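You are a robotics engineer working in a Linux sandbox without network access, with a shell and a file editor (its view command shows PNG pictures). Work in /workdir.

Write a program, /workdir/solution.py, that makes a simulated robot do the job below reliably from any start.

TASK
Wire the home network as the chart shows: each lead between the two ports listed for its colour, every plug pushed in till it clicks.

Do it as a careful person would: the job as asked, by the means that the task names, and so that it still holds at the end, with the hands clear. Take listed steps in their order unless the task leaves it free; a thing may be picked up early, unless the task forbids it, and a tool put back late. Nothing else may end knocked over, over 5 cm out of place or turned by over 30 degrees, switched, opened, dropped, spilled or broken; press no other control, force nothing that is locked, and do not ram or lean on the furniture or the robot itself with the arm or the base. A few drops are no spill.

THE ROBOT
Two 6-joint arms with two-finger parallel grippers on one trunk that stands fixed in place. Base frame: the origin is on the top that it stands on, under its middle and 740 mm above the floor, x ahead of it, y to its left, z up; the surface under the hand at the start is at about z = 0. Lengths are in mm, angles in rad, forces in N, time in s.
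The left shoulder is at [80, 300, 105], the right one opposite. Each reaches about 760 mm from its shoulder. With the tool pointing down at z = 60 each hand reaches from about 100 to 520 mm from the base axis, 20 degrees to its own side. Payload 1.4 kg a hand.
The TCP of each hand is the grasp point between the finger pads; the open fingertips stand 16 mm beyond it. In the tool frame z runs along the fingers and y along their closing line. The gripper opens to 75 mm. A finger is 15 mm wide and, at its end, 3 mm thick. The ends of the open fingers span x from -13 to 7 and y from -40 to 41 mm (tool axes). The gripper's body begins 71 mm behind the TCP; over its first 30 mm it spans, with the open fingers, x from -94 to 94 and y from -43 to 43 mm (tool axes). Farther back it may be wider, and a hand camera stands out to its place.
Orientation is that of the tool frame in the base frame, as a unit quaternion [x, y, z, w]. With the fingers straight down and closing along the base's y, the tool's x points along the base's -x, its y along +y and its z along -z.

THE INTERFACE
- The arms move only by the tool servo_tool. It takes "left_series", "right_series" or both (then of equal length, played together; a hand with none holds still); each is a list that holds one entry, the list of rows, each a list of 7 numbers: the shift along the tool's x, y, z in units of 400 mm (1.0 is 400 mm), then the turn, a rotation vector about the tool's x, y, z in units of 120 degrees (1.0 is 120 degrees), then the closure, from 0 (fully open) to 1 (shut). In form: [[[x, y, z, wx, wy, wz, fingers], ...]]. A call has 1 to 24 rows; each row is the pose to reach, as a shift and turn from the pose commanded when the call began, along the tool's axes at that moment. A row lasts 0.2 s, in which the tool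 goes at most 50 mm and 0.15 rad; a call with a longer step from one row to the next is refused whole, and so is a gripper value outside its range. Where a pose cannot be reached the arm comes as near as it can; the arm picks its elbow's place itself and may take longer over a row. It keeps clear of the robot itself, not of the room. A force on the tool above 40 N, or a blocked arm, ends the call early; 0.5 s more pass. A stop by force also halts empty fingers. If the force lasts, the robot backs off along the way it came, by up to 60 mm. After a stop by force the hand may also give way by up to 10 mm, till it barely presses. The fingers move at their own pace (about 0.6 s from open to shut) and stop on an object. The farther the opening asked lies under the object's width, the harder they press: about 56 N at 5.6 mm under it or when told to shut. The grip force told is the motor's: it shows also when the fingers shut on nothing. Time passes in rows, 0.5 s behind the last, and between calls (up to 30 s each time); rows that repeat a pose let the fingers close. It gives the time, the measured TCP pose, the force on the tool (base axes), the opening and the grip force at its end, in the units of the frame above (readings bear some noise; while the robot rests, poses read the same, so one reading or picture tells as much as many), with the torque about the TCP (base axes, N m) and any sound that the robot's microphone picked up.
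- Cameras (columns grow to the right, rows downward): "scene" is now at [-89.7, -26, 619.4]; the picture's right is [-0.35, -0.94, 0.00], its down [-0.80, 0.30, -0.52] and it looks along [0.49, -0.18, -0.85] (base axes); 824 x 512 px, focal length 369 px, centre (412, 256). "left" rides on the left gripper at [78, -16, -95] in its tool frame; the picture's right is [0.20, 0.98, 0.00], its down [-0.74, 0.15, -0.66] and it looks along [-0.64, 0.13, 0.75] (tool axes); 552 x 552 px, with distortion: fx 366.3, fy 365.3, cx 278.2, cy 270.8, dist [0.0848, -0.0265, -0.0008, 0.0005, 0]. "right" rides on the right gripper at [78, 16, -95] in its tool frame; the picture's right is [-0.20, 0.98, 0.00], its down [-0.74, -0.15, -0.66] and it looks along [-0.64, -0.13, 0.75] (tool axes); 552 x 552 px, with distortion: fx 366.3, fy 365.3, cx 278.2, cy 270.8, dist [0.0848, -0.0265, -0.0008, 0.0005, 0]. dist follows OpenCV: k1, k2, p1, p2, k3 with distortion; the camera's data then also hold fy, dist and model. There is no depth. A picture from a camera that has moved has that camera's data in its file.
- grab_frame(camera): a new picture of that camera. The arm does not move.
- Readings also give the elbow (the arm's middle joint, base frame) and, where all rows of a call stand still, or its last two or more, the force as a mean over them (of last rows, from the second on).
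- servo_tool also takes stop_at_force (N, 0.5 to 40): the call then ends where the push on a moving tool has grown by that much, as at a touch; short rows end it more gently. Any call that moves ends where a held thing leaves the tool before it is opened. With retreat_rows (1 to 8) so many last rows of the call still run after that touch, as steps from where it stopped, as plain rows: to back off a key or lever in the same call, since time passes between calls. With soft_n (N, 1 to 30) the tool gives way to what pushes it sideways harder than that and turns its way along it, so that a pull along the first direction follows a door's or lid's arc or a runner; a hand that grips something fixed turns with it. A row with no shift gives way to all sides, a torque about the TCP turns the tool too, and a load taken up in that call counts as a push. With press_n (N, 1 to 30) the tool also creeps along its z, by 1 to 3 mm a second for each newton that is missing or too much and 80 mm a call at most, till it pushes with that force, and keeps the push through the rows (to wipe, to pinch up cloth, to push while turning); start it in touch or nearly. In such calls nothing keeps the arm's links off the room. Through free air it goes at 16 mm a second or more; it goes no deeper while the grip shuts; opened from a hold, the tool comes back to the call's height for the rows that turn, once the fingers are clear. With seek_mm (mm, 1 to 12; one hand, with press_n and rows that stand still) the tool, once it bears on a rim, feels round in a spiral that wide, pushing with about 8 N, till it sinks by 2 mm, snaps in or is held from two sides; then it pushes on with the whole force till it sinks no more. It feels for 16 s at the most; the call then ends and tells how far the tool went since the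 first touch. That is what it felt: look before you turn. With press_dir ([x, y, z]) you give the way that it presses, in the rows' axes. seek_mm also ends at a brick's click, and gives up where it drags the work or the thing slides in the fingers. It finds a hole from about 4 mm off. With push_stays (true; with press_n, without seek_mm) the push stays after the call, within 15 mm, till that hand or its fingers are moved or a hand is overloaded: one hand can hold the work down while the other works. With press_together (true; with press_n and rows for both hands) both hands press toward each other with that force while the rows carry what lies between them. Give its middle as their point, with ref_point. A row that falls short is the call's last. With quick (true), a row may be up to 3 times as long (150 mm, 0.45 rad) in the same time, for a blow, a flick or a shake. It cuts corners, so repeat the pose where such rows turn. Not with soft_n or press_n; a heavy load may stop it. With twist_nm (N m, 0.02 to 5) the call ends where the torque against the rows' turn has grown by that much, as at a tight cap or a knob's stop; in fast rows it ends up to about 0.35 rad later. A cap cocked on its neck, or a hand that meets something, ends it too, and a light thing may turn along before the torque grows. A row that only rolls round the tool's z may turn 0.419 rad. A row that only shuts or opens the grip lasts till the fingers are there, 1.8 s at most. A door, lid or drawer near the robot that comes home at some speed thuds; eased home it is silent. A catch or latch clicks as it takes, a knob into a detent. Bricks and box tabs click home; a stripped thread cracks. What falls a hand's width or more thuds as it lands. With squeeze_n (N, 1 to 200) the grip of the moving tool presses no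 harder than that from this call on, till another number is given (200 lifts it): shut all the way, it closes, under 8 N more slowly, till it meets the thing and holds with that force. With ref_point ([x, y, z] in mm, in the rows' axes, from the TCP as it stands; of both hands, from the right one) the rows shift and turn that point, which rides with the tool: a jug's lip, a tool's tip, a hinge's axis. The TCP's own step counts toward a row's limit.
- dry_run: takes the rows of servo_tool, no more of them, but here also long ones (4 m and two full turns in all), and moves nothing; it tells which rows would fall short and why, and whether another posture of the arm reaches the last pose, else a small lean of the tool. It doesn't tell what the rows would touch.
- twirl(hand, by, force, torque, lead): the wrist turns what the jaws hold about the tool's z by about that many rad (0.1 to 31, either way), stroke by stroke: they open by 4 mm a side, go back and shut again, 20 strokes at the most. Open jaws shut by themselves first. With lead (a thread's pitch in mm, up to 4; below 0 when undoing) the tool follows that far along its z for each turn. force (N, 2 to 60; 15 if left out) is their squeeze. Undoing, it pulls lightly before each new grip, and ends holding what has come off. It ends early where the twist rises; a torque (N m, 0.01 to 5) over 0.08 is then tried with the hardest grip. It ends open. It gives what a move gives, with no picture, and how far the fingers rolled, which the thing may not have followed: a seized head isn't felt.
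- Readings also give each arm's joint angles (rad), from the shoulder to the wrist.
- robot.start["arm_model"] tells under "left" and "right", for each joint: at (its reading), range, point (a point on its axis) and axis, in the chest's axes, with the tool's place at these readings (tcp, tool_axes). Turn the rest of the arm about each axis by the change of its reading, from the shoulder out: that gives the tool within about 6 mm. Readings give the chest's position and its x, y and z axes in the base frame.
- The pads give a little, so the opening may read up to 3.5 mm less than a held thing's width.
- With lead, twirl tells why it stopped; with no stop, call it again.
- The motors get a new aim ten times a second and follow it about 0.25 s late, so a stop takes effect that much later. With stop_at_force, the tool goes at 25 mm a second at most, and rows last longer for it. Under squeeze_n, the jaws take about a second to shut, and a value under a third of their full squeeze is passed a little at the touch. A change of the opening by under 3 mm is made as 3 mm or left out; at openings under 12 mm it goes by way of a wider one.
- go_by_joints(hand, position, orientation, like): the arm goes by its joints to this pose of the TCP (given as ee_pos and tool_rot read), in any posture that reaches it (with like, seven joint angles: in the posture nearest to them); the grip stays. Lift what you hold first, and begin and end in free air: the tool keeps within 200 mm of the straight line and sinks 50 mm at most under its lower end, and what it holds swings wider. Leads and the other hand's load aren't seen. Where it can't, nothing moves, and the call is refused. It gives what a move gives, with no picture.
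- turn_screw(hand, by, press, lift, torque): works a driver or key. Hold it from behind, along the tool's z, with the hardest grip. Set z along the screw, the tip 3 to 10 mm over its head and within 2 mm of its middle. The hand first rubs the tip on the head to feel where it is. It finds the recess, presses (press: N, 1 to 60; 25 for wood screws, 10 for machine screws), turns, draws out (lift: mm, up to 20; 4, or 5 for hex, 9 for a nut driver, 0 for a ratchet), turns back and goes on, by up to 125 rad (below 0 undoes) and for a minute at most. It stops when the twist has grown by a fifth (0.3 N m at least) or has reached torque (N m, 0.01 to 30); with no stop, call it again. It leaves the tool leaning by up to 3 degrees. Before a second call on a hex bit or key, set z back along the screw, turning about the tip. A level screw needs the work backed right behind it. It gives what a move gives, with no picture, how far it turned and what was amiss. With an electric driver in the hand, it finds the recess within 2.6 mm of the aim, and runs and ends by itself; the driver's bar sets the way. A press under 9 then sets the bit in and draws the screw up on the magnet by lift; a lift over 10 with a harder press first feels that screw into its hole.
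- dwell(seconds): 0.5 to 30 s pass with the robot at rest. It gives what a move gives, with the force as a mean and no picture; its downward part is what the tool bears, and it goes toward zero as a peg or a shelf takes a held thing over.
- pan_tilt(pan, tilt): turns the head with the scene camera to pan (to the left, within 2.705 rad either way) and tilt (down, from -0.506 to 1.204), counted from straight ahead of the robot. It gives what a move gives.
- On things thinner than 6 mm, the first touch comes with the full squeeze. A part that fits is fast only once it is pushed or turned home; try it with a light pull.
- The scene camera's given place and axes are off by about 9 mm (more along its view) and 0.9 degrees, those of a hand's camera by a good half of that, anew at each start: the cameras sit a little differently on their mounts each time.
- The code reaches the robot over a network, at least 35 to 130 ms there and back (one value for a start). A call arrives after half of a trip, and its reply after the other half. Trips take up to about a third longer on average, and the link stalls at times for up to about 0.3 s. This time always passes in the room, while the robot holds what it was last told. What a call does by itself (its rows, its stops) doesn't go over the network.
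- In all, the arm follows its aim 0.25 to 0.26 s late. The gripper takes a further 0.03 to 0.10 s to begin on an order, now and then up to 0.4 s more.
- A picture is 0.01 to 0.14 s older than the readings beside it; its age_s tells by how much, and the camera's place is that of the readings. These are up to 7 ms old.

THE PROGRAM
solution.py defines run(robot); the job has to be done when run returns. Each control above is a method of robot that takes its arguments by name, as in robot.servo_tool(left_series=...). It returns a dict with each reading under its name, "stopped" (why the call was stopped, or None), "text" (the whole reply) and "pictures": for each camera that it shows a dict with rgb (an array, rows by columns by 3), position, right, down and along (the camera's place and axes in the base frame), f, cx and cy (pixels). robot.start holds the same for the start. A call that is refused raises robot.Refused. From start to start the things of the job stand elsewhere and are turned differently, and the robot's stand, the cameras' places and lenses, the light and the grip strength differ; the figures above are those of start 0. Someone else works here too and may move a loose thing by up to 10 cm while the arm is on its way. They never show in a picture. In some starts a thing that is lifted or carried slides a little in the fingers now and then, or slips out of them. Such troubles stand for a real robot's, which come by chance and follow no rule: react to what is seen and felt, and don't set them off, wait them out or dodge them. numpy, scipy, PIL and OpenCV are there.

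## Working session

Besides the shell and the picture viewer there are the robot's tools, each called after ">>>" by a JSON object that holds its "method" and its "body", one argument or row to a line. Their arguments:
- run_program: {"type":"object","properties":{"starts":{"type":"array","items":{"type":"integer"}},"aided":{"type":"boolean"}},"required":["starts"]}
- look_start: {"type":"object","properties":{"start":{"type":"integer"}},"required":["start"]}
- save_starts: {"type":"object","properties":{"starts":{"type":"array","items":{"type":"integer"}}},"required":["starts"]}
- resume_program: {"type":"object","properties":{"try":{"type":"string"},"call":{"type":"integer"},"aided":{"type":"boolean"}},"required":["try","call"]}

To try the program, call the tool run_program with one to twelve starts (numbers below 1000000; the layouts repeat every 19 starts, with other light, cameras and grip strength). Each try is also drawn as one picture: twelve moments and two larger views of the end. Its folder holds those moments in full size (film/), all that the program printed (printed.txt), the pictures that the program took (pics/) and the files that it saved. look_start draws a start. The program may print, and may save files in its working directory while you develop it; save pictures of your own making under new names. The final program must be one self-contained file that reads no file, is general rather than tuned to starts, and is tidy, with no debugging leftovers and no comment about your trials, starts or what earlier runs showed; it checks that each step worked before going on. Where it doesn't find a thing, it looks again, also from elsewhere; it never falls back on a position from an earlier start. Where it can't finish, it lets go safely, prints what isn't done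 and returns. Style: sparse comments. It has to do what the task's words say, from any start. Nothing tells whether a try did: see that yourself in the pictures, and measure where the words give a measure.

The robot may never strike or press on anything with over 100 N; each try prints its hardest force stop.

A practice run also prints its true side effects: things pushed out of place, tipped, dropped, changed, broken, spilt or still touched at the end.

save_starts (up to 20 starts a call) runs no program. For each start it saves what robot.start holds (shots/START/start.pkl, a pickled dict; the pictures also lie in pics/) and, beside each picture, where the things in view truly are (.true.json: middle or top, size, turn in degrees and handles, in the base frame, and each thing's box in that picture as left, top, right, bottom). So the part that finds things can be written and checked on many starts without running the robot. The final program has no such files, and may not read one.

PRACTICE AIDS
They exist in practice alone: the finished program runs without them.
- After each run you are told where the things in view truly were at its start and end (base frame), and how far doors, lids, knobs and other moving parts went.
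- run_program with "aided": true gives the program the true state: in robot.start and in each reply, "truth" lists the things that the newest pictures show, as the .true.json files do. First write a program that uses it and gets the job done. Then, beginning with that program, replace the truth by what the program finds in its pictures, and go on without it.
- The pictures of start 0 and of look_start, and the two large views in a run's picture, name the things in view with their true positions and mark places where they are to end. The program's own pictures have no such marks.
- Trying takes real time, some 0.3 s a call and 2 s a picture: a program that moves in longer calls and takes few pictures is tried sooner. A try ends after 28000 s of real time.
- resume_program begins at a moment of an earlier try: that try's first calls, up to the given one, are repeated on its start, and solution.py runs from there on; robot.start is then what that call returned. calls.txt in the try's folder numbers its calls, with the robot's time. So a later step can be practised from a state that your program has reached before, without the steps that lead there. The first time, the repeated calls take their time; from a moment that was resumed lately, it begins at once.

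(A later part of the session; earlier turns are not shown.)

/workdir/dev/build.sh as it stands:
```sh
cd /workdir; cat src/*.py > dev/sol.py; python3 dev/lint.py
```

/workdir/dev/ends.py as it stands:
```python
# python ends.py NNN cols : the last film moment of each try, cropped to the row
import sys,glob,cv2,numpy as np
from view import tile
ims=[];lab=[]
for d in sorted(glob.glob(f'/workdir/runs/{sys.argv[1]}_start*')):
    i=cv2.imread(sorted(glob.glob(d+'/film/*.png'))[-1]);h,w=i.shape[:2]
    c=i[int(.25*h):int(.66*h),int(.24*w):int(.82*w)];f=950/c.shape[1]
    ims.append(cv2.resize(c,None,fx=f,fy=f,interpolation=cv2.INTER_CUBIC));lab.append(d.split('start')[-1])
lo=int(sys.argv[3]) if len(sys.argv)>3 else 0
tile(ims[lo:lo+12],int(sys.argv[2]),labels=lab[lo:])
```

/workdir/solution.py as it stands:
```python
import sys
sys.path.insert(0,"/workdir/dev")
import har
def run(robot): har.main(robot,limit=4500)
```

View /workdir/v/m.png

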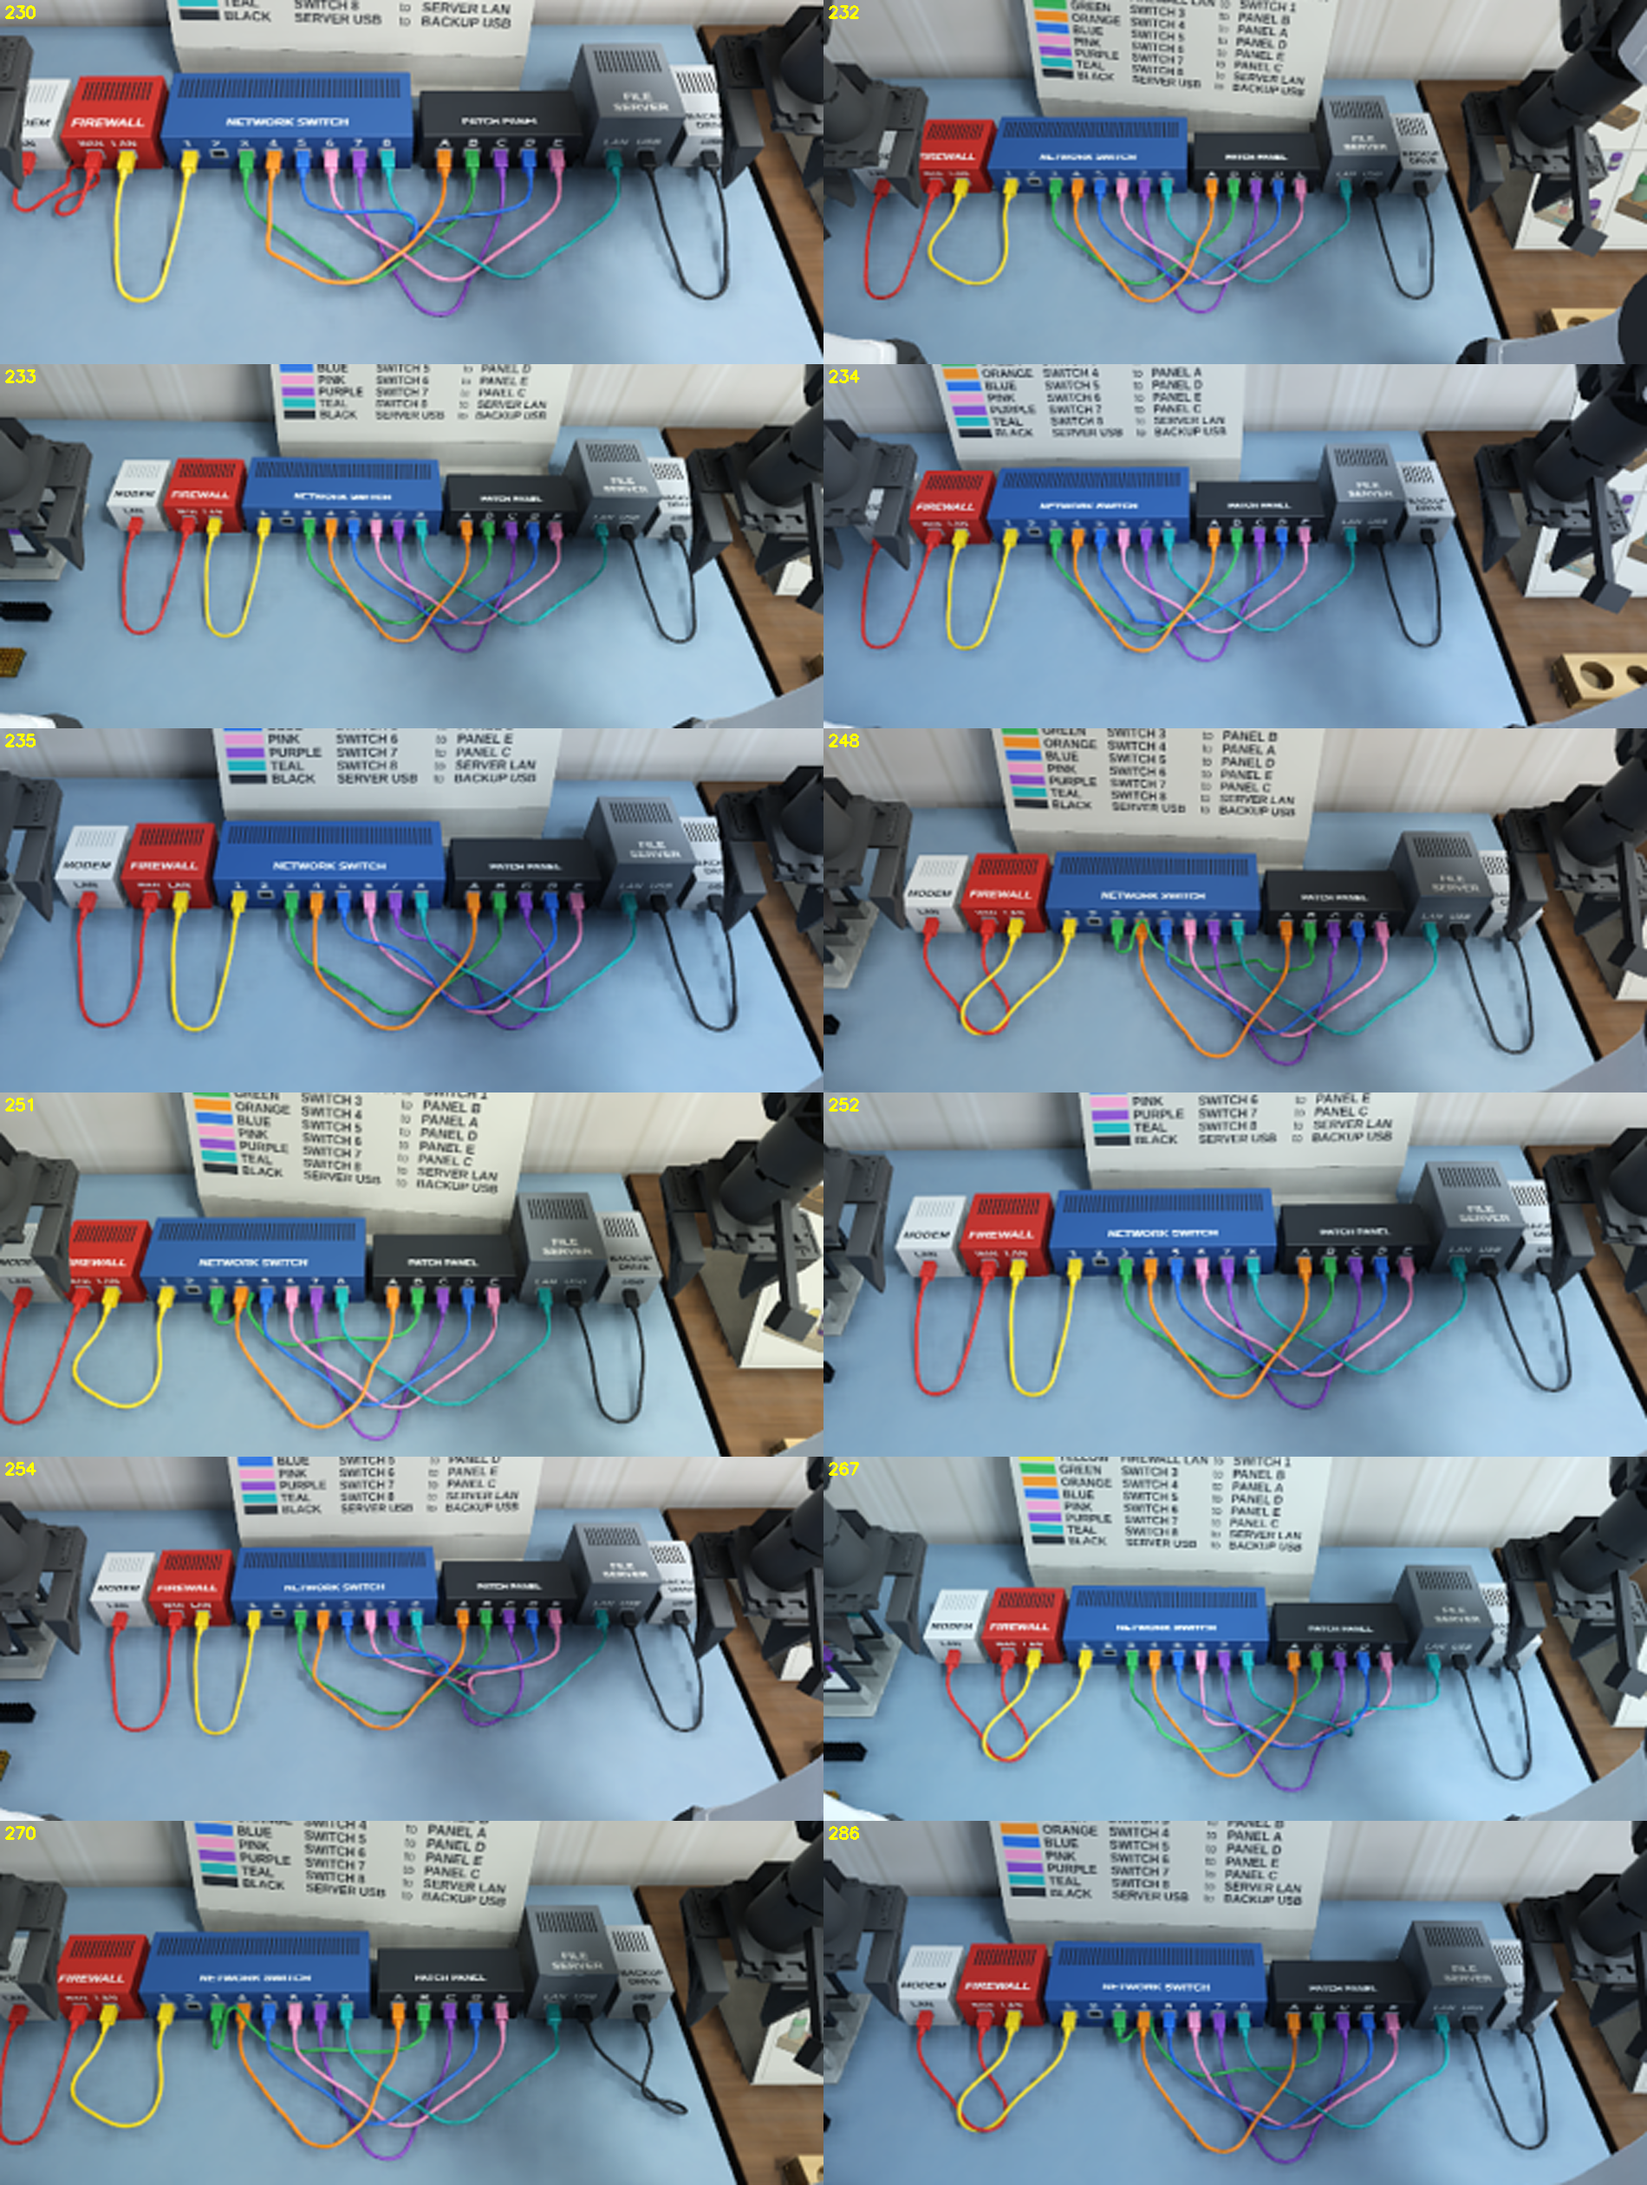

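```bash
cd /workdir; grep -H "STOP\|SHORT" runs/055_*/trace.txt | sed 's/runs.055_start//; s/.trace.txt//' | cut -c1-210; sed -n '/^13[2-9][0-9]/,/^17[0-9][0-9]/p' runs/055_start230/trace.txt | cut -c1-150 | head -70
```

```text
230:4486 2028     play -> True SHORT ached as far as the arm can: row 1 (row 1: the arm would meet the robot's body; short by 4.0 mm and 0.105 rad) right_ee_pos: [313.8, -339.6, 151.7] right_tool_rot: [-0.017, 
230:4488 2030     play -> True SHORT ached as far as the arm can: row 1 (row 1: the arm would meet the robot's body; short by 5.0 mm and 0.122 rad) right_ee_pos: [313.8, -339.6, 151.7] right_tool_rot: [-0.017, 
230:4498 2034     play -> True SHORT ached as far as the arm can: row 1 (row 1: the arm would meet the robot's body; short by 5.0 mm and 0.122 rad) right_ee_pos: [313.8, -339.6, 151.7] right_tool_rot: [-0.017, 
230:4500 2036     play -> True SHORT ached as far as the arm can: row 1 (row 1: the arm would meet the robot's body; short by 5.0 mm and 0.122 rad) right_ee_pos: [313.8, -339.6, 151.7] right_tool_rot: [-0.017, 
230:4506 2041     play -> True SHORT ached as far as the arm can: row 1 (row 1: the arm would meet the robot's body; short by 4.0 mm and 0.122 rad) right_ee_pos: [313.8, -339.6, 151.7] right_tool_rot: [-0.017, 
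232: 980  854     play -> False STOP stopped in row 1 (left hand): the held thing left the tool; the commanded pose is now the measured one
234:1355 1105   play -> False STOP stopped in row 3 (right hand): the held thing left the tool; the commanded pose is now the measured one
248:1004  574     play -> False STOP stopped in row 15 (right hand): the force on the tool passed its limit at 40 N (the readings are from after the stop); the commanded pose is now the m
248:1009  583   play -> False STOP stopped in row 13 (right hand): the force on the tool passed its limit at 40 N (the readings are from after the stop); the commanded pose is now the m
248:1276  816    play -> False STOP stopped in row 2 (left hand): the held thing left the tool; the commanded pose is now the measured one
248:1813 1276     play -> False STOP stopped in row 11 (right hand): the force on the tool passed its limit at 40 N (the readings are from after the stop); the commanded pose is now the m
252:1346 1174    play -> True SHORT r as the arm can: row 1 (row 1: the arm can't take that pose from this posture; short by 0.0 mm and 0.052 rad) right_ee_pos: [306.7, -383.1, 148.9] right_tool_rot: [0.044, 0.
254: 411  296    play -> False STOP stopped in row 2 (right hand): the held thing left the tool; the commanded pose is now the measured one
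254:1305 1164     play -> False STOP stopped in row 3 (right hand): the held thing left the tool; the commanded pose is now the measured one
267:1412 1280    play -> True SHORT r as the arm can: row 1 (row 1: the arm can't take that pose from this posture; short by 0.0 mm and 0.052 rad) right joints allow a turn about the tool's z of: [2.269, -2.094
286:1201  848     play -> True SHORT ached as far as the arm can: row 5 (row 5: the arm would meet the robot's body; short by 29.0 mm and 0.035 rad) right joints allow a turn about the tool's z of: [1.745, 0.0]
286:1203  850     play -> True SHORT ached as far as the arm can: row 1 (row 1: the arm would meet the robot's body; short by 23.0 mm and 0.017 rad) right joints allow a turn about the tool's z of: [1.745, 0.0]
286:1219  852     play -> True SHORT ached as far as the arm can: row 1 (row 1: the arm would meet the robot's body; short by 9.0 mm and 0.017 rad) right joints allow a turn about the tool's z of: [1.92, 0.0] c
286:1221  853     play -> True SHORT ached as far as the arm can: row 1 (row 1: the arm would meet the robot's body; short by 32.0 mm and 0.035 rad) right joints allow a turn about the tool's z of: [1.92, 0.0] 
286:1225  855     play -> True SHORT ached as far as the arm can: row 1 (row 1: the arm would meet the robot's body; short by 38.0 mm and 0.052 rad) right joints allow a turn about the tool's z of: [1.92, 0.0] 
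286:1305  871    play -> True SHORT ached as far as the arm can: row 3 (row 3: the arm would meet the robot's body; short by 25.0 mm and 0.052 rad) right joints allow a turn about the tool's z of: [0.0, -1.222]
1320 1183   locate -> (<-107.6 134.5 0.1 | 77 -1 -8>,<-80.0 123.6 4.1 | 78 1 1>) 
1320 1183   pick L red <-107.6 134.5 0.1 | 77 -1 -8> (0.52,0.00) False
1335 1183    fingers -> (3,False,-1.75,21.30,2.12) 
1337 1204    table -1.0 -> -0.5
1340 1204    latch_up -> 0.80 
1343 1209    shut L 4 -> None w 11.9 z 0.4
1345 1211    shut L 20 -> None w 11.3 z 0.3
1349 1211    refit L -> (<-112.5 129.4 7.4 | 79 -0 91>,0.79) held <26.0 -0.8 7.1 | -1 -0 0>
1349 1211    latch_up -> 0.24 
1351 1214   turn_over L True
1352 1214    station L R -> <-150.0 -105.0 110.0 | -90 -30 0> 
1361 1214    spin R L <1.0 1.0 -3.0 | 0 0 0> 0 1.57
1366 1251     shut R 20 -> None w 16.9 z 90.8
1366 1251    spin MISHAP the other hand missed the nose
1369 1258   turn_over MISHAP the other hand missed the nose
1369 1258  plug_end MISHAP the other hand missed the nose
1369 1258  put_down L
1372 1265   lay L <-100.0 220.0 6.0 | 0 0 0>
1375 1271  plug_end red 1
1375 1271   locate red
1378 1271    overview  -> None k=1377
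1378 1271    cord red -> . 384 [-127.04 149.48] [-46.20 50.83]
1476 1271    overview  -> None k=1475
1476 1271    cord red -> . 384 [-124.40 150.77] [-39.76 57.55]
1685 1271   locate -> (<-118.8 132.3 11.2 | -61 -1 -3>,<-11.0 90.0 2.3 | 45 5 -7>) 
1685 1271   pick L red <-118.8 132.3 11.2 | -61 -1 -3> (0.52,0.00) False
1688 1316      align L -> None 
1724 1316    fingers -> (12,False,-0.50,15.80,0.40) 
```

```bash
cd /workdir; sh dev/build.sh; cp dev/sol.py solution.py; cp solution.py dev/sol56.py; diff dev/sol52.py solution.py; grep -n "#" solution.py | cut -c1-150; python -m pyflakes solution.py 2>&1 | head
```

```text
931c931
< # Points of the hand, each with the distance that it must keep from the post under the shoulder.
---
> # Points of the hand, each with the distance that it must keep from the posts under the shoulders.
987c987
<         shoulder = np.linalg.norm([x - 27, y - self.chain.points[0, 1], np.maximum(z - 73, 0)], axis=0)
---
>         shoulder = np.linalg.norm([x - 27, np.abs(y) - abs(self.chain.points[0, 1]), np.maximum(z - 73, 0)], axis=0)
2034c2034
<         """Places to lay a plug, the best first: near a wish and clear of other leads. Beside leaves room to its left."""
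---
>         """Places to lay a plug, the best first: near a wish, clear of leads and the robot. Beside leaves room to its left."""
2037a2038
>         poor = stale + 2 * np.maximum(self.base[0, 3] + 180 - x, 0)
2043c2044
<             cost = 2 * cv2.filter2D(taken, -1, np.float32(footprint)) + np.hypot(x - wish[0, 3], y - wish[1, 3]) + stale + 6 * k
---
>             cost = 2 * cv2.filter2D(taken, -1, np.float32(footprint)) + np.hypot(x - wish[0, 3], y - wish[1, 3]) + poor + 6 * k
27:# The equipment: each port's y, and each device's left and right y, height and colour.
154:# ---------------------------------------------------------------- fitting outlines to a picture
248:# ---------------------------------------------------------------- the row of devices
364:# ---------------------------------------------------------------- the fingers in the hand's picture
440:# ---------------------------------------------------------------- plugs in a picture
443:# Each lead's hue, how far it may be off (degrees), and its least saturation.
496:    # Glaring pink and orange have more red than the picture holds.
553:    # A black side that is seen at a low angle mirrors the table, and the top's rear edge gleams.
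791:# ---------------------------------------------------------------- cords in a picture
796:# The way that each lead's colour lies off the table's (degrees), which blur does not change.
814:    # White lies the same way as orange.
818:    # The table's edge is a dark line too, but has no table to its right.
859:    # A line that has jumped from one plug to the other is opened there, where the lead is thickest.
874:# ---------------------------------------------------------------- kinematics
917:# ---------------------------------------------------------------- an arm
919:# How far friction and weight hold each joint off its aim, and the joints' springs (N mm a rad).
927:# Spreads of the base's place, the joints' zeros, the tool's place and a part that changes from pose to pose.
931:# Points of the hand, each with the distance that it must keep from the posts under the shoulders.
1173:# ---------------------------------------------------------------- what a hand does with a plug
1178:# Holds, each the fingers' tilt and the hand's turn against the plug. The firm ones can push it home.
1181:# Places for the pads, each how far ahead of the body's rear, whether above the cords, and how poor a choice it is.
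1260:        # What is dark right beside a lead is its shadow.
1283:            # The jaws must not sweep anything else in.
1360:        # The ports repeat, so the picture that matches best goes first, and the others are sought close to that.
1420:            # It lies on another plug, which the fingers have caught as well.
1436:        # Where the plug lies on something, the fingertips must stay above that.
1488:                # Sliding down the sides of a tipped plug, they set it square.
1511:        # It stops turning with its nose still a little off the table.
1563:        # The hand's body clears the table only up to a certain tilt.
1696:            # A nose that comes to the same place whatever the aim is caught by the port's mouth.
1768:# ---------------------------------------------------------------- the job
1771:# The leads in their order, each with the end that goes first and how many of its ends must be in before the next.
1774:# Where a lead's plugs can wait: clear of the leads that come before it, and of those that the second end would fall on.
1777:# Headings for the free leg of a lead that has one end plugged in, each with a heading for its plug.
1788:# What the robot hides of the table: its fingers, in the tool frame, and its posts and their plates.
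2105:        # Where the legs touch, a line may jump from one to the other, so each end of the lead takes a turn as its start.
2147:        # A plug that hangs by its cord is lifted clear, and the cord is laid out behind it.
2153:            # The cord springs back unless it is bent further.
2186:                    # The plug on the side that the lead is to go to, or that the noses point to, moves away from its mate.
2283:        # A plug that keeps failing to go in may be the wrong way up, which a USB plug does not show.
2312:            # Lifted high, the lead passes over its neighbours rather than sweeping them along.
python3.13: No module named pyflakes
```

>>> {"method": "run_program", "body": {
  "starts": [231,236,237,238,239,240,241,242,243,244,245,246]
}}

```text
start 231: the program ran to its end; ended at 1591 s after 932 calls; force stops 0; side effects: none; picture: runs/056_start231/film.png
truly, at the start (base frame, mm): red patch lead middle [300.0, 239.0, 3.0]; red plug middle [397.0, 226.0, 6.0], turned -110.0 degrees; red plug middle [384.0, 188.0, 6.0], turned -110.0 degrees; yellow patch lead middle [298.0, 328.0, 3.0]; yellow plug middle [395.0, 312.0, 6.0], turned -111.0 degrees; yellow plug middle [380.0, 275.0, 6.0], turned -111.0 degrees; green patch lead middle [272.0, -71.0, 3.0]; green plug middle [380.0, -38.0, 6.0], turned -83.0 degrees; green plug middle [385.0, -78.0, 6.0], turned -83.0 degrees; orange patch lead middle [337.0, 143.0, 4.0]; orange plug middle [447.0, 154.0, 7.0], turned 102.0 degrees; orange plug middle [443.0, 126.0, 6.0], turned 73.0 degrees; blue patch lead middle [349.0, 57.0, 3.0]; blue plug middle [457.0, 35.0, 6.0], turned -111.0 degrees; blue plug middle [452.0, 10.0, 6.0], turned -107.0 degrees;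 pink patch lead middle [213.0, -183.0, 3.0]
truly, at the end (base frame, mm): red patch lead middle [384.0, 295.0, 17.0]; red plug middle [478.0, 332.0, 28.0], turned -90.0 degrees; red plug middle [478.0, 258.0, 28.0], turned -90.0 degrees; yellow patch lead middle [384.0, 187.0, 17.0]; yellow plug middle [478.0, 222.0, 28.0], turned -90.0 degrees; yellow plug middle [478.0, 152.0, 28.0], turned -90.0 degrees; green patch lead middle [391.0, -33.0, 16.0]; green plug middle [478.0, 90.0, 28.0], turned -89.0 degrees; green plug middle [478.0, -158.0, 28.0], turned -92.0 degrees; orange patch lead middle [391.0, -34.0, 21.0]; orange plug middle [478.0, -127.0, 28.0], turned -92.0 degrees; orange plug middle [478.0, 59.0, 28.0], turned -90.0 degrees; blue patch lead middle [389.0, -95.0, 21.0]; blue plug middle [478.0, 28.0, 28.0], turned -90.0 degrees; blue plug middle [478.0, -220.0, 28.0], turned -92.0 degrees; pink patch lead middle [389.0, -127.0, 18.0]

start 236: the program ran to its end; ended at 1640 s after 944 calls; force stops 0; side effects: none; picture: runs/056_start236/film.png
truly, at the start (base frame, mm): red patch lead middle [339.0, 275.0, 3.0]; red plug middle [435.0, 295.0, 6.0], turned -90.0 degrees; red plug middle [435.0, 255.0, 6.0], turned -90.0 degrees; yellow patch lead middle [366.0, 334.0, 3.0]; yellow plug middle [456.0, 373.0, 6.0], turned -79.0 degrees; yellow plug middle [464.0, 334.0, 6.0], turned -79.0 degrees; green patch lead middle [274.0, 51.0, 6.0]; green plug middle [378.0, 14.0, 6.0], turned -121.0 degrees; green plug middle [362.0, -23.0, 6.0], turned -121.0 degrees; orange patch lead middle [299.0, 117.0, 15.0]; orange plug middle [386.0, 187.0, 8.0], turned -141.0 degrees; orange plug middle [400.0, 161.0, 7.0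], turned -154.0 degrees; blue patch lead middle [352.0, 104.0, 3.0]; blue plug middle [461.0, 76.0, 6.0], turned -114.0 degrees; blue plug middle [444.0, 40.0, 6.0], turned -114.0 degrees; pink patch lead middle [335.0, -270.0, 5.0]
truly, at the end (base frame, mm): red patch lead middle [384.0, 345.0, 17.0]; red plug middle [478.0, 382.0, 28.0], turned -90.0 degrees; red plug middle [478.0, 308.0, 29.0], turned -90.0 degrees; yellow patch lead middle [384.0, 237.0, 17.0]; yellow plug middle [478.0, 272.0, 28.0], turned -90.0 degrees; yellow plug middle [478.0, 203.0, 28.0], turned -90.0 degrees; green patch lead middle [390.0, 12.0, 16.0]; green plug middle [478.0, 140.0, 28.0], turned -88.0 degrees; green plug middle [478.0, -108.0, 28.0], turned -92.0 degrees; orange patch lead middle [404.0, 3.0, 21.0]; orange plug middle [478.0, 109.0, 28.0], turned -90.0 degrees; orange plug middle [478.0, -78.0, 28.0], turned -91.0 degrees; blue patch lead middle [392.0, -39.0, 19.0]; blue plug middle [477.0, 78.0, 28.0], turned -88.0 degrees; blue plug middle [478.0, -170.0, 28.0], turned -92.0 degrees; pink patch lead middle [389.0, -78.0, 19.0]

start 237: the program ran to its end; ended at 1378 s after 797 calls; force stops 0; side effects: none; picture: runs/056_start237/film.png
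truly, at the start (base frame, mm): red patch lead middle [285.0, 262.0, 3.0]; red plug middle [380.0, 238.0, 6.0], turned -116.0 degrees; red plug middle [363.0, 202.0, 6.0], turned -116.0 degrees; yellow patch lead middle [326.0, 379.0, 5.0]; yellow plug middle [408.0, 343.0, 6.0], turned -126.0 degrees; yellow plug middle [385.0, 311.0, 6.0], turned -126.0 degrees; green patch lead middle [302.0, -23.0, 3.0]; green plug middle [414.0, -13.0, 6.0], turned -95.0 degrees; green plug middle [411.0, -52.0, 6.0], turned -95.0 degrees; orange patch lead middle [276.0, 167.0, 3.0]; orange plug middle [386.0, 139.0, 6.0], turned -115.0 degrees; orange plug middle [369.0, 102.0, 6.0], turned -115.0 degrees; blue patch lead middle [301.0, 46.0, 3.0]; blue plug middle [412.0, 63.0, 6.0], turned -92.0 degrees; blue plug middle [411.0, 23.0, 6.0], turned -92.0 degrees; pink patch lead middle [290.0, -250.0, 4.0]
truly, at the end (base frame, mm): red patch lead middle [334.0, 295.0, 16.0]; red plug middle [428.0, 332.0, 28.0], turned -90.0 degrees; red plug middle [428.0, 258.0, 28.0], turned -91.0 degrees; yellow patch lead middle [340.0, 189.0, 21.0]; yellow plug middle [428.0, 222.0, 28.0], turned -89.0 degrees; yellow plug middle [428.0, 152.0, 29.0], turned -90.0 degrees; green patch lead middle [339.0, -34.0, 17.0]; green plug middle [428.0, 90.0, 28.0], turned -88.0 degrees; green plug middle [428.0, -158.0, 28.0], turned -92.0 degrees; orange patch lead middle [327.0, -33.0, 20.0]; orange plug middle [428.0, 60.0, 28.0], turned -90.0 degrees; orange plug middle [427.0, -127.0, 28.0], turned -92.0 degrees; blue patch lead middle [339.0, -97.0, 21.0]; blue plug middle [428.0, 28.0, 28.0], turned -89.0 degrees; blue plug middle [428.0, -220.0, 28.0], turned -92.0 degrees; pink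 patch lead middle [345.0, -118.0, 20.0]

start 238: the program ran to its end; ended at 1382 s after 815 calls; force stops 0; side effects: none; picture: runs/056_start238/film.png
truly, at the start (base frame, mm): red patch lead middle [315.0, 219.0, 3.0]; red plug middle [410.0, 241.0, 6.0], turned -89.0 degrees; red plug middle [411.0, 201.0, 6.0], turned -89.0 degrees; yellow patch lead middle [310.0, 297.0, 3.0]; yellow plug middle [393.0, 349.0, 6.0], turned -70.0 degrees; yellow plug middle [407.0, 312.0, 6.0], turned -70.0 degrees; green patch lead middle [218.0, -48.0, 3.0]; green plug middle [328.0, -26.0, 6.0], turned -89.0 degrees; green plug middle [329.0, -66.0, 6.0], turned -89.0 degrees; orange patch lead middle [250.0, 75.0, 3.0]; orange plug middle [339.0, 145.0, 6.0], turned -62.0 degrees; orange plug middle [358.0, 110.0, 6.0], turned -62.0 degrees; blue patch lead middle [301.0, -44.0, 9.0]; blue plug middle [375.0, 40.0, 6.0], turned -54.0 degrees; blue plug middle [399.0, 7.0, 6.0], turned -54.0 degrees; pink patch lead middle [301.0, -284.0, 7.0]
truly, at the end (base frame, mm): red patch lead middle [334.0, 295.0, 18.0]; red plug middle [428.0, 332.0, 28.0], turned -90.0 degrees; red plug middle [428.0, 258.0, 29.0], turned -90.0 degrees; yellow patch lead middle [334.0, 188.0, 17.0]; yellow plug middle [428.0, 222.0, 28.0], turned -90.0 degrees; yellow plug middle [428.0, 153.0, 28.0], turned -91.0 degrees; green patch lead middle [357.0, -37.0, 20.0]; green plug middle [427.0, -158.0, 28.0], turned -93.0 degrees; green plug middle [428.0, 90.0, 28.0], turned -88.0 degrees; orange patch lead middle [326.0, -35.0, 22.0]; orange plug middle [428.0, 59.0, 28.0], turned -90.0 degrees; orange plug middle [427.0, -128.0, 28.0], turned -91.0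 degrees; blue patch lead middle [358.0, -88.0, 23.0]; blue plug middle [428.0, 28.0, 28.0], turned -89.0 degrees; blue plug middle [428.0, -220.0, 28.0], turned -92.0 degrees; pink patch lead middle [341.0, -131.0, 19.0]

start 239: the program ran to its end; ended at 1720 s after 965 calls; force stops 0; side effects: none; picture: runs/056_start239/film.png
truly, at the start (base frame, mm): red patch lead middle [300.0, 281.0, 3.0]; red plug middle [398.0, 278.0, 6.0], turned -104.0 degrees; red plug middle [388.0, 239.0, 6.0], turned -103.0 degrees; yellow patch lead middle [233.0, 302.0, 5.0]; yellow plug middle [315.0, 362.0, 6.0], turned -64.0 degrees; yellow plug middle [330.0, 309.0, 8.0], turned -71.0 degrees; green patch lead middle [256.0, -13.0, 4.0]; green plug middle [358.0, 35.0, 7.0], turned -75.0 degrees; green plug middle [369.0, -4.0, 6.0], turned -75.0 degrees; orange patch lead middle [298.0, 184.0, 3.0]; orange plug middle [411.0, 189.0, 6.0], turned -98.0 degrees; orange plug middle [405.0, 149.0, 6.0], turned -98.0 degrees; blue patch lead middle [350.0, 29.0, 3.0]; blue plug middle [453.0, 75.0, 6.0], turned -76.0 degrees; blue plug middle [463.0, 36.0, 6.0], turned -76.0 degrees; pink patch lead middle [315.0, -207.0, 3.0]
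truly, at the end (base frame, mm): red patch lead middle [384.0, 344.0, 17.0]; red plug middle [478.0, 382.0, 28.0], turned -90.0 degrees; red plug middle [478.0, 308.0, 28.0], turned -90.0 degrees; yellow patch lead middle [383.0, 238.0, 17.0]; yellow plug middle [478.0, 272.0, 28.0], turned -90.0 degrees; yellow plug middle [478.0, 203.0, 29.0], turned -90.0 degrees; green patch lead middle [389.0, 16.0, 16.0]; green plug middle [478.0, 140.0, 28.0], turned -88.0 degrees; green plug middle [478.0, -108.0, 28.0], turned -92.0 degrees; orange patch lead middle [377.0, 16.0, 19.0]; orange plug middle [477.0, 109.0, 29.0], turned -90.0 degrees; orange plug middle [478.0, -78.0, 28.0], turned -91.0 degrees; blue patch lead middle [422.0, -51.0, 25.0]; blue plug middle [478.0, 78.0, 28.0], turned -88.0 degrees; blue plug middle [478.0, -171.0, 28.0], turned -91.0 degrees; pink patch lead middle [391.0, -73.0, 18.0]

start 240: the program ran to its end; ended at 2058 s after 1186 calls; force stops 0; side effects: none; picture: runs/056_start240/film.png
truly, at the start (base frame, mm): red patch lead middle [266.0, 284.0, 3.0]; red plug middle [364.0, 276.0, 6.0], turned -107.0 degrees; red plug middle [352.0, 238.0, 6.0], turned -107.0 degrees; yellow patch lead middle [360.0, 300.0, 3.0]; yellow plug middle [440.0, 280.0, 6.0], turned -95.0 degrees; yellow plug middle [437.0, 240.0, 6.0], turned -95.0 degrees; green patch lead middle [299.0, -68.0, 3.0]; green plug middle [378.0, 12.0, 6.0], turned -55.0 degrees; green plug middle [401.0, -21.0, 6.0], turned -55.0 degrees; orange patch lead middle [342.0, 211.0, 3.0]; orange plug middle [455.0, 198.0, 6.0], turned -112.0 degrees; orange plug middle [440.0, 161.0, 6.0], turned -112.0 degrees; blue patch lead middle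 [310.0, 120.0, 3.0]; blue plug middle [422.0, 108.0, 6.0], turned -107.0 degrees; blue plug middle [410.0, 69.0, 6.0], turned -107.0 degrees; pink patch lead middle [335.0, -197.0, 9.0]
truly, at the end (base frame, mm): red patch lead middle [384.0, 345.0, 16.0]; red plug middle [478.0, 382.0, 28.0], turned -89.0 degrees; red plug middle [478.0, 308.0, 28.0], turned -91.0 degrees; yellow patch lead middle [396.0, 247.0, 21.0]; yellow plug middle [478.0, 202.0, 29.0], turned -90.0 degrees; yellow plug middle [478.0, 271.0, 28.0], turned -89.0 degrees; green patch lead middle [389.0, 15.0, 19.0]; green plug middle [478.0, 140.0, 28.0], turned -88.0 degrees; green plug middle [478.0, -108.0, 28.0], turned -92.0 degrees; orange patch lead middle [377.0, 12.0, 26.0]; orange plug middle [478.0, 110.0, 29.0], turned -91.0 degrees; orange plug middle [478.0, -78.0, 28.0], turned -91.0 degrees; blue patch lead middle [389.0, -54.0, 27.0]; blue plug middle [478.0, 78.0, 28.0], turned -88.0 degrees; blue plug middle [478.0, -170.0, 28.0], turned -92.0 degrees; pink patch lead middle [399.0, -69.0, 19.0]

start 241: the program ran to its end; ended at 1606 s after 930 calls; force stops 0; side effects: none; picture: runs/056_start241/film.png
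truly, at the start (base frame, mm): red patch lead middle [295.0, 224.0, 20.0]; red plug middle [392.0, 219.0, 9.0], turned 177.0 degrees; red plug middle [378.0, 180.0, 7.0], turned -152.0 degrees; yellow patch lead middle [317.0, 263.0, 3.0]; yellow plug middle [397.0, 319.0, 6.0], turned -68.0 degrees; yellow plug middle [413.0, 282.0, 6.0], turned -67.0 degrees; green patch lead middle [228.0, -40.0, 4.0]; green plug middle [341.0, -24.0, 6.0], turned -89.0 degrees; green plug middle [337.0, -53.0, 6.0], turned -86.0 degrees; orange patch lead middle [241.0, 129.0, 3.0]; orange plug middle [352.0, 152.0, 6.0], turned -89.0 degrees; orange plug middle [353.0, 112.0, 6.0], turned -89.0 degrees; blue patch lead middle [290.0, 9.0, 3.0]; blue plug middle [387.0, 56.0, 6.0], turned -64.0 degrees; blue plug middle [405.0, 20.0, 6.0], turned -64.0 degrees; pink patch lead middle [304.0, -180.0, 3.0]
truly, at the end (base frame, mm): red patch lead middle [334.0, 295.0, 17.0]; red plug middle [428.0, 332.0, 28.0], turned -89.0 degrees; red plug middle [428.0, 258.0, 29.0], turned -90.0 degrees; yellow patch lead middle [334.0, 187.0, 17.0]; yellow plug middle [428.0, 222.0, 28.0], turned -90.0 degrees; yellow plug middle [428.0, 153.0, 29.0], turned -91.0 degrees; green patch lead middle [389.0, -17.0, 19.0]; green plug middle [428.0, 91.0, 28.0], turned -91.0 degrees; green plug middle [428.0, -158.0, 28.0], turned -92.0 degrees; orange patch lead middle [327.0, -35.0, 26.0]; orange plug middle [428.0, 59.0, 29.0], turned -90.0 degrees; orange plug middle [428.0, -127.0, 28.0], turned -92.0 degrees; blue patch lead middle [340.0, -96.0, 27.0]; blue plug middle [428.0, 28.0, 28.0], turned -89.0 degrees; blue plug middle [428.0, -221.0, 28.0], turned -91.0 degrees; pink patch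 lead middle [357.0, -128.0, 24.0]

start 242: the program ran to its end; ended at 2757 s after 1594 calls; force stops 0; side effects: none; picture: runs/056_start242/film.png
truly, at the start (base frame, mm): red patch lead middle [365.0, 255.0, 3.0]; red plug middle [462.0, 235.0, 6.0], turned -113.0 degrees; red plug middle [445.0, 199.0, 6.0], turned -115.0 degrees; yellow patch lead middle [258.0, 287.0, 4.0]; yellow plug middle [340.0, 339.0, 6.0], turned -69.0 degrees; yellow plug middle [353.0, 308.0, 6.0], turned -66.0 degrees; green patch lead middle [317.0, -66.0, 3.0]; green plug middle [421.0, -34.0, 6.0], turned -74.0 degrees; green plug middle [431.0, -73.0, 6.0], turned -74.0 degrees; orange patch lead middle [280.0, 125.0, 4.0]; orange plug middle [394.0, 145.0, 6.0], turned -86.0 degrees; orange plug middle [387.0, 123.0, 6.0], turned -79.0 degrees; blue patch lead middle [282.0, 73.0, 4.0]; blue plug middle [393.0, 69.0, 6.0], turned -102.0 degrees; blue plug middle [389.0, 31.0, 6.0], turned -102.0 degrees; pink patch lead middle [337.0, -262.0, 3.0]
truly, at the end (base frame, mm): red patch lead middle [384.0, 294.0, 17.0]; red plug middle [478.0, 332.0, 28.0], turned -89.0 degrees; red plug middle [478.0, 258.0, 28.0], turned -90.0 degrees; yellow patch lead middle [384.0, 187.0, 17.0]; yellow plug middle [478.0, 222.0, 28.0], turned -90.0 degrees; yellow plug middle [478.0, 153.0, 28.0], turned -91.0 degrees; green patch lead middle [390.0, -31.0, 16.0]; green plug middle [478.0, 90.0, 28.0], turned -88.0 degrees; green plug middle [478.0, -158.0, 28.0], turned -92.0 degrees; orange patch lead middle [390.0, -36.0, 26.0]; orange plug middle [478.0, 59.0, 28.0], turned -90.0 degrees; orange plug middle [478.0, -128.0, 28.0], turned -91.0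 degrees; blue patch lead middle [390.0, -99.0, 23.0]; blue plug middle [478.0, 28.0, 28.0], turned -89.0 degrees; blue plug middle [478.0, -220.0, 28.0], turned -92.0 degrees; pink patch lead middle [390.0, -124.0, 15.0]

start 243: the program ran to its end; ended at 1650 s after 954 calls; force stops 1, the hardest at 40 N; side effects: none; picture: runs/056_start243/film.png
truly, at the start (base frame, mm): red patch lead middle [303.0, 148.0, 3.0]; red plug middle [398.0, 174.0, 6.0], turned -86.0 degrees; red plug middle [400.0, 135.0, 6.0], turned -86.0 degrees; yellow patch lead middle [340.0, 288.0, 3.0]; yellow plug middle [436.0, 307.0, 6.0], turned -90.0 degrees; yellow plug middle [436.0, 267.0, 6.0], turned -90.0 degrees; green patch lead middle [306.0, -95.0, 4.0]; green plug middle [405.0, -46.0, 6.0], turned -79.0 degrees; green plug middle [424.0, -101.0, 7.0], turned -84.0 degrees; orange patch lead middle [281.0, 71.0, 3.0]; orange plug middle [393.0, 96.0, 6.0], turned -86.0 degrees; orange plug middle [391.0, 55.0, 6.0], turned -86.0 degrees; blue patch lead middle [316.0, 45.0, 5.0]; blue plug middle [432.0, 17.0, 6.0], turned -111.0 degrees; blue plug middle [401.0, -21.0, 6.0], turned -113.0 degrees; pink patch lead middle [354.0, -295.0, 3.0]
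truly, at the end (base frame, mm): red patch lead middle [384.0, 244.0, 17.0]; red plug middle [478.0, 282.0, 28.0], turned -90.0 degrees; red plug middle [478.0, 208.0, 28.0], turned -90.0 degrees; yellow patch lead middle [384.0, 137.0, 17.0]; yellow plug middle [478.0, 172.0, 28.0], turned -90.0 degrees; yellow plug middle [478.0, 102.0, 29.0], turned -90.0 degrees; green patch lead middle [408.0, -100.0, 19.0]; green plug middle [477.0, -209.0, 28.0], turned -92.0 degrees; green plug middle [478.0, 40.0, 28.0], turned -88.0 degrees; orange patch lead middle [394.0, -93.0, 31.0]; orange plug middle [478.0, 9.0, 28.0], turned -89.0 degrees; orange plug middle [478.0, -178.0, 29.0], turned -91.0 degrees; blue patch lead middle [399.0, -141.0, 22.0]; blue plug middle [477.0, -270.0, 28.0], turned -93.0 degrees; blue plug middle [478.0, -22.0, 29.0], turned -89.0 degrees; pink patch lead middle [389.0, -175.0, 14.0]

start 244: the program ran to its end; ended at 1269 s after 765 calls; force stops 0; side effects: none; picture: runs/056_start244/film.png
truly, at the start (base frame, mm): red patch lead middle [349.0, 224.0, 3.0]; red plug middle [444.0, 248.0, 6.0], turned -88.0 degrees; red plug middle [446.0, 208.0, 6.0], turned -88.0 degrees; yellow patch lead middle [361.0, 321.0, 3.0]; yellow plug middle [445.0, 371.0, 6.0], turned -71.0 degrees; yellow plug middle [458.0, 333.0, 6.0], turned -71.0 degrees; green patch lead middle [316.0, -15.0, 3.0]; green plug middle [426.0, -29.0, 6.0], turned -109.0 degrees; green plug middle [416.0, -68.0, 6.0], turned -109.0 degrees; orange patch lead middle [293.0, 165.0, 3.0]; orange plug middle [406.0, 169.0, 6.0], turned -98.0 degrees; orange plug middle [400.0, 129.0, 6.0], turned -98.0 degrees; blue patch lead middle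 [313.0, 65.0, 3.0]; blue plug middle [429.0, 65.0, 6.0], turned -97.0 degrees; blue plug middle [417.0, 34.0, 6.0], turned -96.0 degrees; pink patch lead middle [273.0, -249.0, 3.0]
truly, at the end (base frame, mm): red patch lead middle [384.0, 295.0, 17.0]; red plug middle [478.0, 332.0, 28.0], turned -90.0 degrees; red plug middle [478.0, 258.0, 29.0], turned -90.0 degrees; yellow patch lead middle [384.0, 187.0, 16.0]; yellow plug middle [478.0, 222.0, 28.0], turned -90.0 degrees; yellow plug middle [478.0, 152.0, 28.0], turned -90.0 degrees; green patch lead middle [391.0, -33.0, 16.0]; green plug middle [478.0, 90.0, 28.0], turned -89.0 degrees; green plug middle [478.0, -158.0, 28.0], turned -92.0 degrees; orange patch lead middle [377.0, -35.0, 20.0]; orange plug middle [478.0, 60.0, 29.0], turned -90.0 degrees; orange plug middle [478.0, -128.0, 28.0], turned -91.0 degrees; blue patch lead middle [389.0, -97.0, 21.0]; blue plug middle [478.0, 28.0, 28.0], turned -88.0 degrees; blue plug middle [478.0, -220.0, 28.0], turned -92.0 degrees; pink patch lead middle [389.0, -127.0, 18.0]

start 245: the program ran to its end; ended at 1979 s after 1100 calls; force stops 0; side effects: none; picture: runs/056_start245/film.png
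truly, at the start (base frame, mm): red patch lead middle [208.0, 223.0, 6.0]; red plug middle [305.0, 218.0, 7.0], turned -107.0 degrees; red plug middle [296.0, 177.0, 7.0], turned -106.0 degrees; yellow patch lead middle [295.0, 244.0, 3.0]; yellow plug middle [375.0, 270.0, 6.0], turned -61.0 degrees; yellow plug middle [394.0, 235.0, 6.0], turned -63.0 degrees; green patch lead middle [286.0, -54.0, 3.0]; green plug middle [395.0, -24.0, 6.0], turned -84.0 degrees; green plug middle [399.0, -63.0, 6.0], turned -84.0 degrees; orange patch lead middle [292.0, 181.0, 3.0]; orange plug middle [400.0, 145.0, 6.0], turned -119.0 degrees; orange plug middle [380.0, 110.0, 6.0], turned -119.0 degrees; blue patch lead middle [279.0, 69.0, 3.0]; blue plug middle [392.0, 65.0, 6.0], turned -102.0 degrees; blue plug middle [383.0, 26.0, 6.0], turned -102.0 degrees; pink patch lead middle [250.0, -198.0, 3.0]
truly, at the end (base frame, mm): red patch lead middle [340.0, 297.0, 17.0]; red plug middle [428.0, 259.0, 28.0], turned -92.0 degrees; red plug middle [428.0, 332.0, 28.0], turned -89.0 degrees; yellow patch lead middle [342.0, 214.0, 16.0]; yellow plug middle [428.0, 222.0, 28.0], turned -89.0 degrees; yellow plug middle [428.0, 153.0, 28.0], turned -91.0 degrees; green patch lead middle [340.0, -33.0, 16.0]; green plug middle [428.0, 90.0, 28.0], turned -88.0 degrees; green plug middle [428.0, -158.0, 28.0], turned -92.0 degrees; orange patch lead middle [326.0, -30.0, 21.0]; orange plug middle [428.0, 59.0, 28.0], turned -90.0 degrees; orange plug middle [428.0, -128.0, 28.0], turned -91.0 degrees; blue patch lead middle [338.0, -97.0, 22.0]; blue plug middle [428.0, 28.0, 28.0], turned -88.0 degrees; blue plug middle [428.0, -220.0, 28.0], turned -92.0 degrees; pink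 patch lead middle [355.0, -131.0, 21.0]

start 246: the program ran to its end; ended at 1966 s after 1171 calls; force stops 0; side effects: none; picture: runs/056_start246/film.png
truly, at the start (base frame, mm): red patch lead middle [253.0, 301.0, 3.0]; red plug middle [346.0, 270.0, 6.0], turned -121.0 degrees; red plug middle [325.0, 235.0, 6.0], turned -121.0 degrees; yellow patch lead middle [365.0, 295.0, 3.0]; yellow plug middle [451.0, 308.0, 6.0], turned -75.0 degrees; yellow plug middle [462.0, 269.0, 6.0], turned -75.0 degrees; green patch lead middle [311.0, 14.0, 3.0]; green plug middle [421.0, 41.0, 6.0], turned -87.0 degrees; green plug middle [423.0, 1.0, 6.0], turned -87.0 degrees; orange patch lead middle [327.0, 133.0, 4.0]; orange plug middle [420.0, 207.0, 6.0], turned -59.0 degrees; orange plug middle [430.0, 163.0, 6.0], turned -58.0 degrees; blue patch lead middle [279.0, 102.0, 3.0]; blue plug middle [393.0, 116.0, 6.0], turned -92.0 degrees; blue plug middle [385.0, 60.0, 6.0], turned -101.0 degrees; pink patch lead middle [272.0, -173.0, 3.0]
truly, at the end (base frame, mm): red patch lead middle [384.0, 344.0, 16.0]; red plug middle [478.0, 382.0, 28.0], turned -89.0 degrees; red plug middle [478.0, 308.0, 28.0], turned -89.0 degrees; yellow patch lead middle [390.0, 227.0, 25.0]; yellow plug middle [478.0, 202.0, 29.0], turned -90.0 degrees; yellow plug middle [478.0, 272.0, 28.0], turned -89.0 degrees; green patch lead middle [420.0, 20.0, 23.0]; green plug middle [478.0, 140.0, 27.0], turned -88.0 degrees; green plug middle [478.0, -108.0, 28.0], turned -92.0 degrees; orange patch lead middle [393.0, 14.0, 27.0]; orange plug middle [478.0, 109.0, 28.0], turned -90.0 degrees; orange plug middle [478.0, -78.0, 28.0], turned -91.0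 degrees; blue patch lead middle [390.0, -45.0, 20.0]; blue plug middle [478.0, 78.0, 28.0], turned -89.0 degrees; blue plug middle [478.0, -170.0, 28.0], turned -92.0 degrees; pink patch lead middle [410.0, -81.0, 24.0]
```

```bash
cd /workdir/dev; cmp sol56.py ../solution.py && echo same; wc -l ../solution.py; cat ../runs/056_*/printed.txt; python ends.py 056 2; ls ../runs | tail -15
```

```text
same
2397 ../solution.py
055_start267
055_start270
055_start286
056_start231
056_start236
056_start237
056_start238
056_start239
056_start240
056_start241
056_start242
056_start243
056_start244
056_start245
056_start246
```

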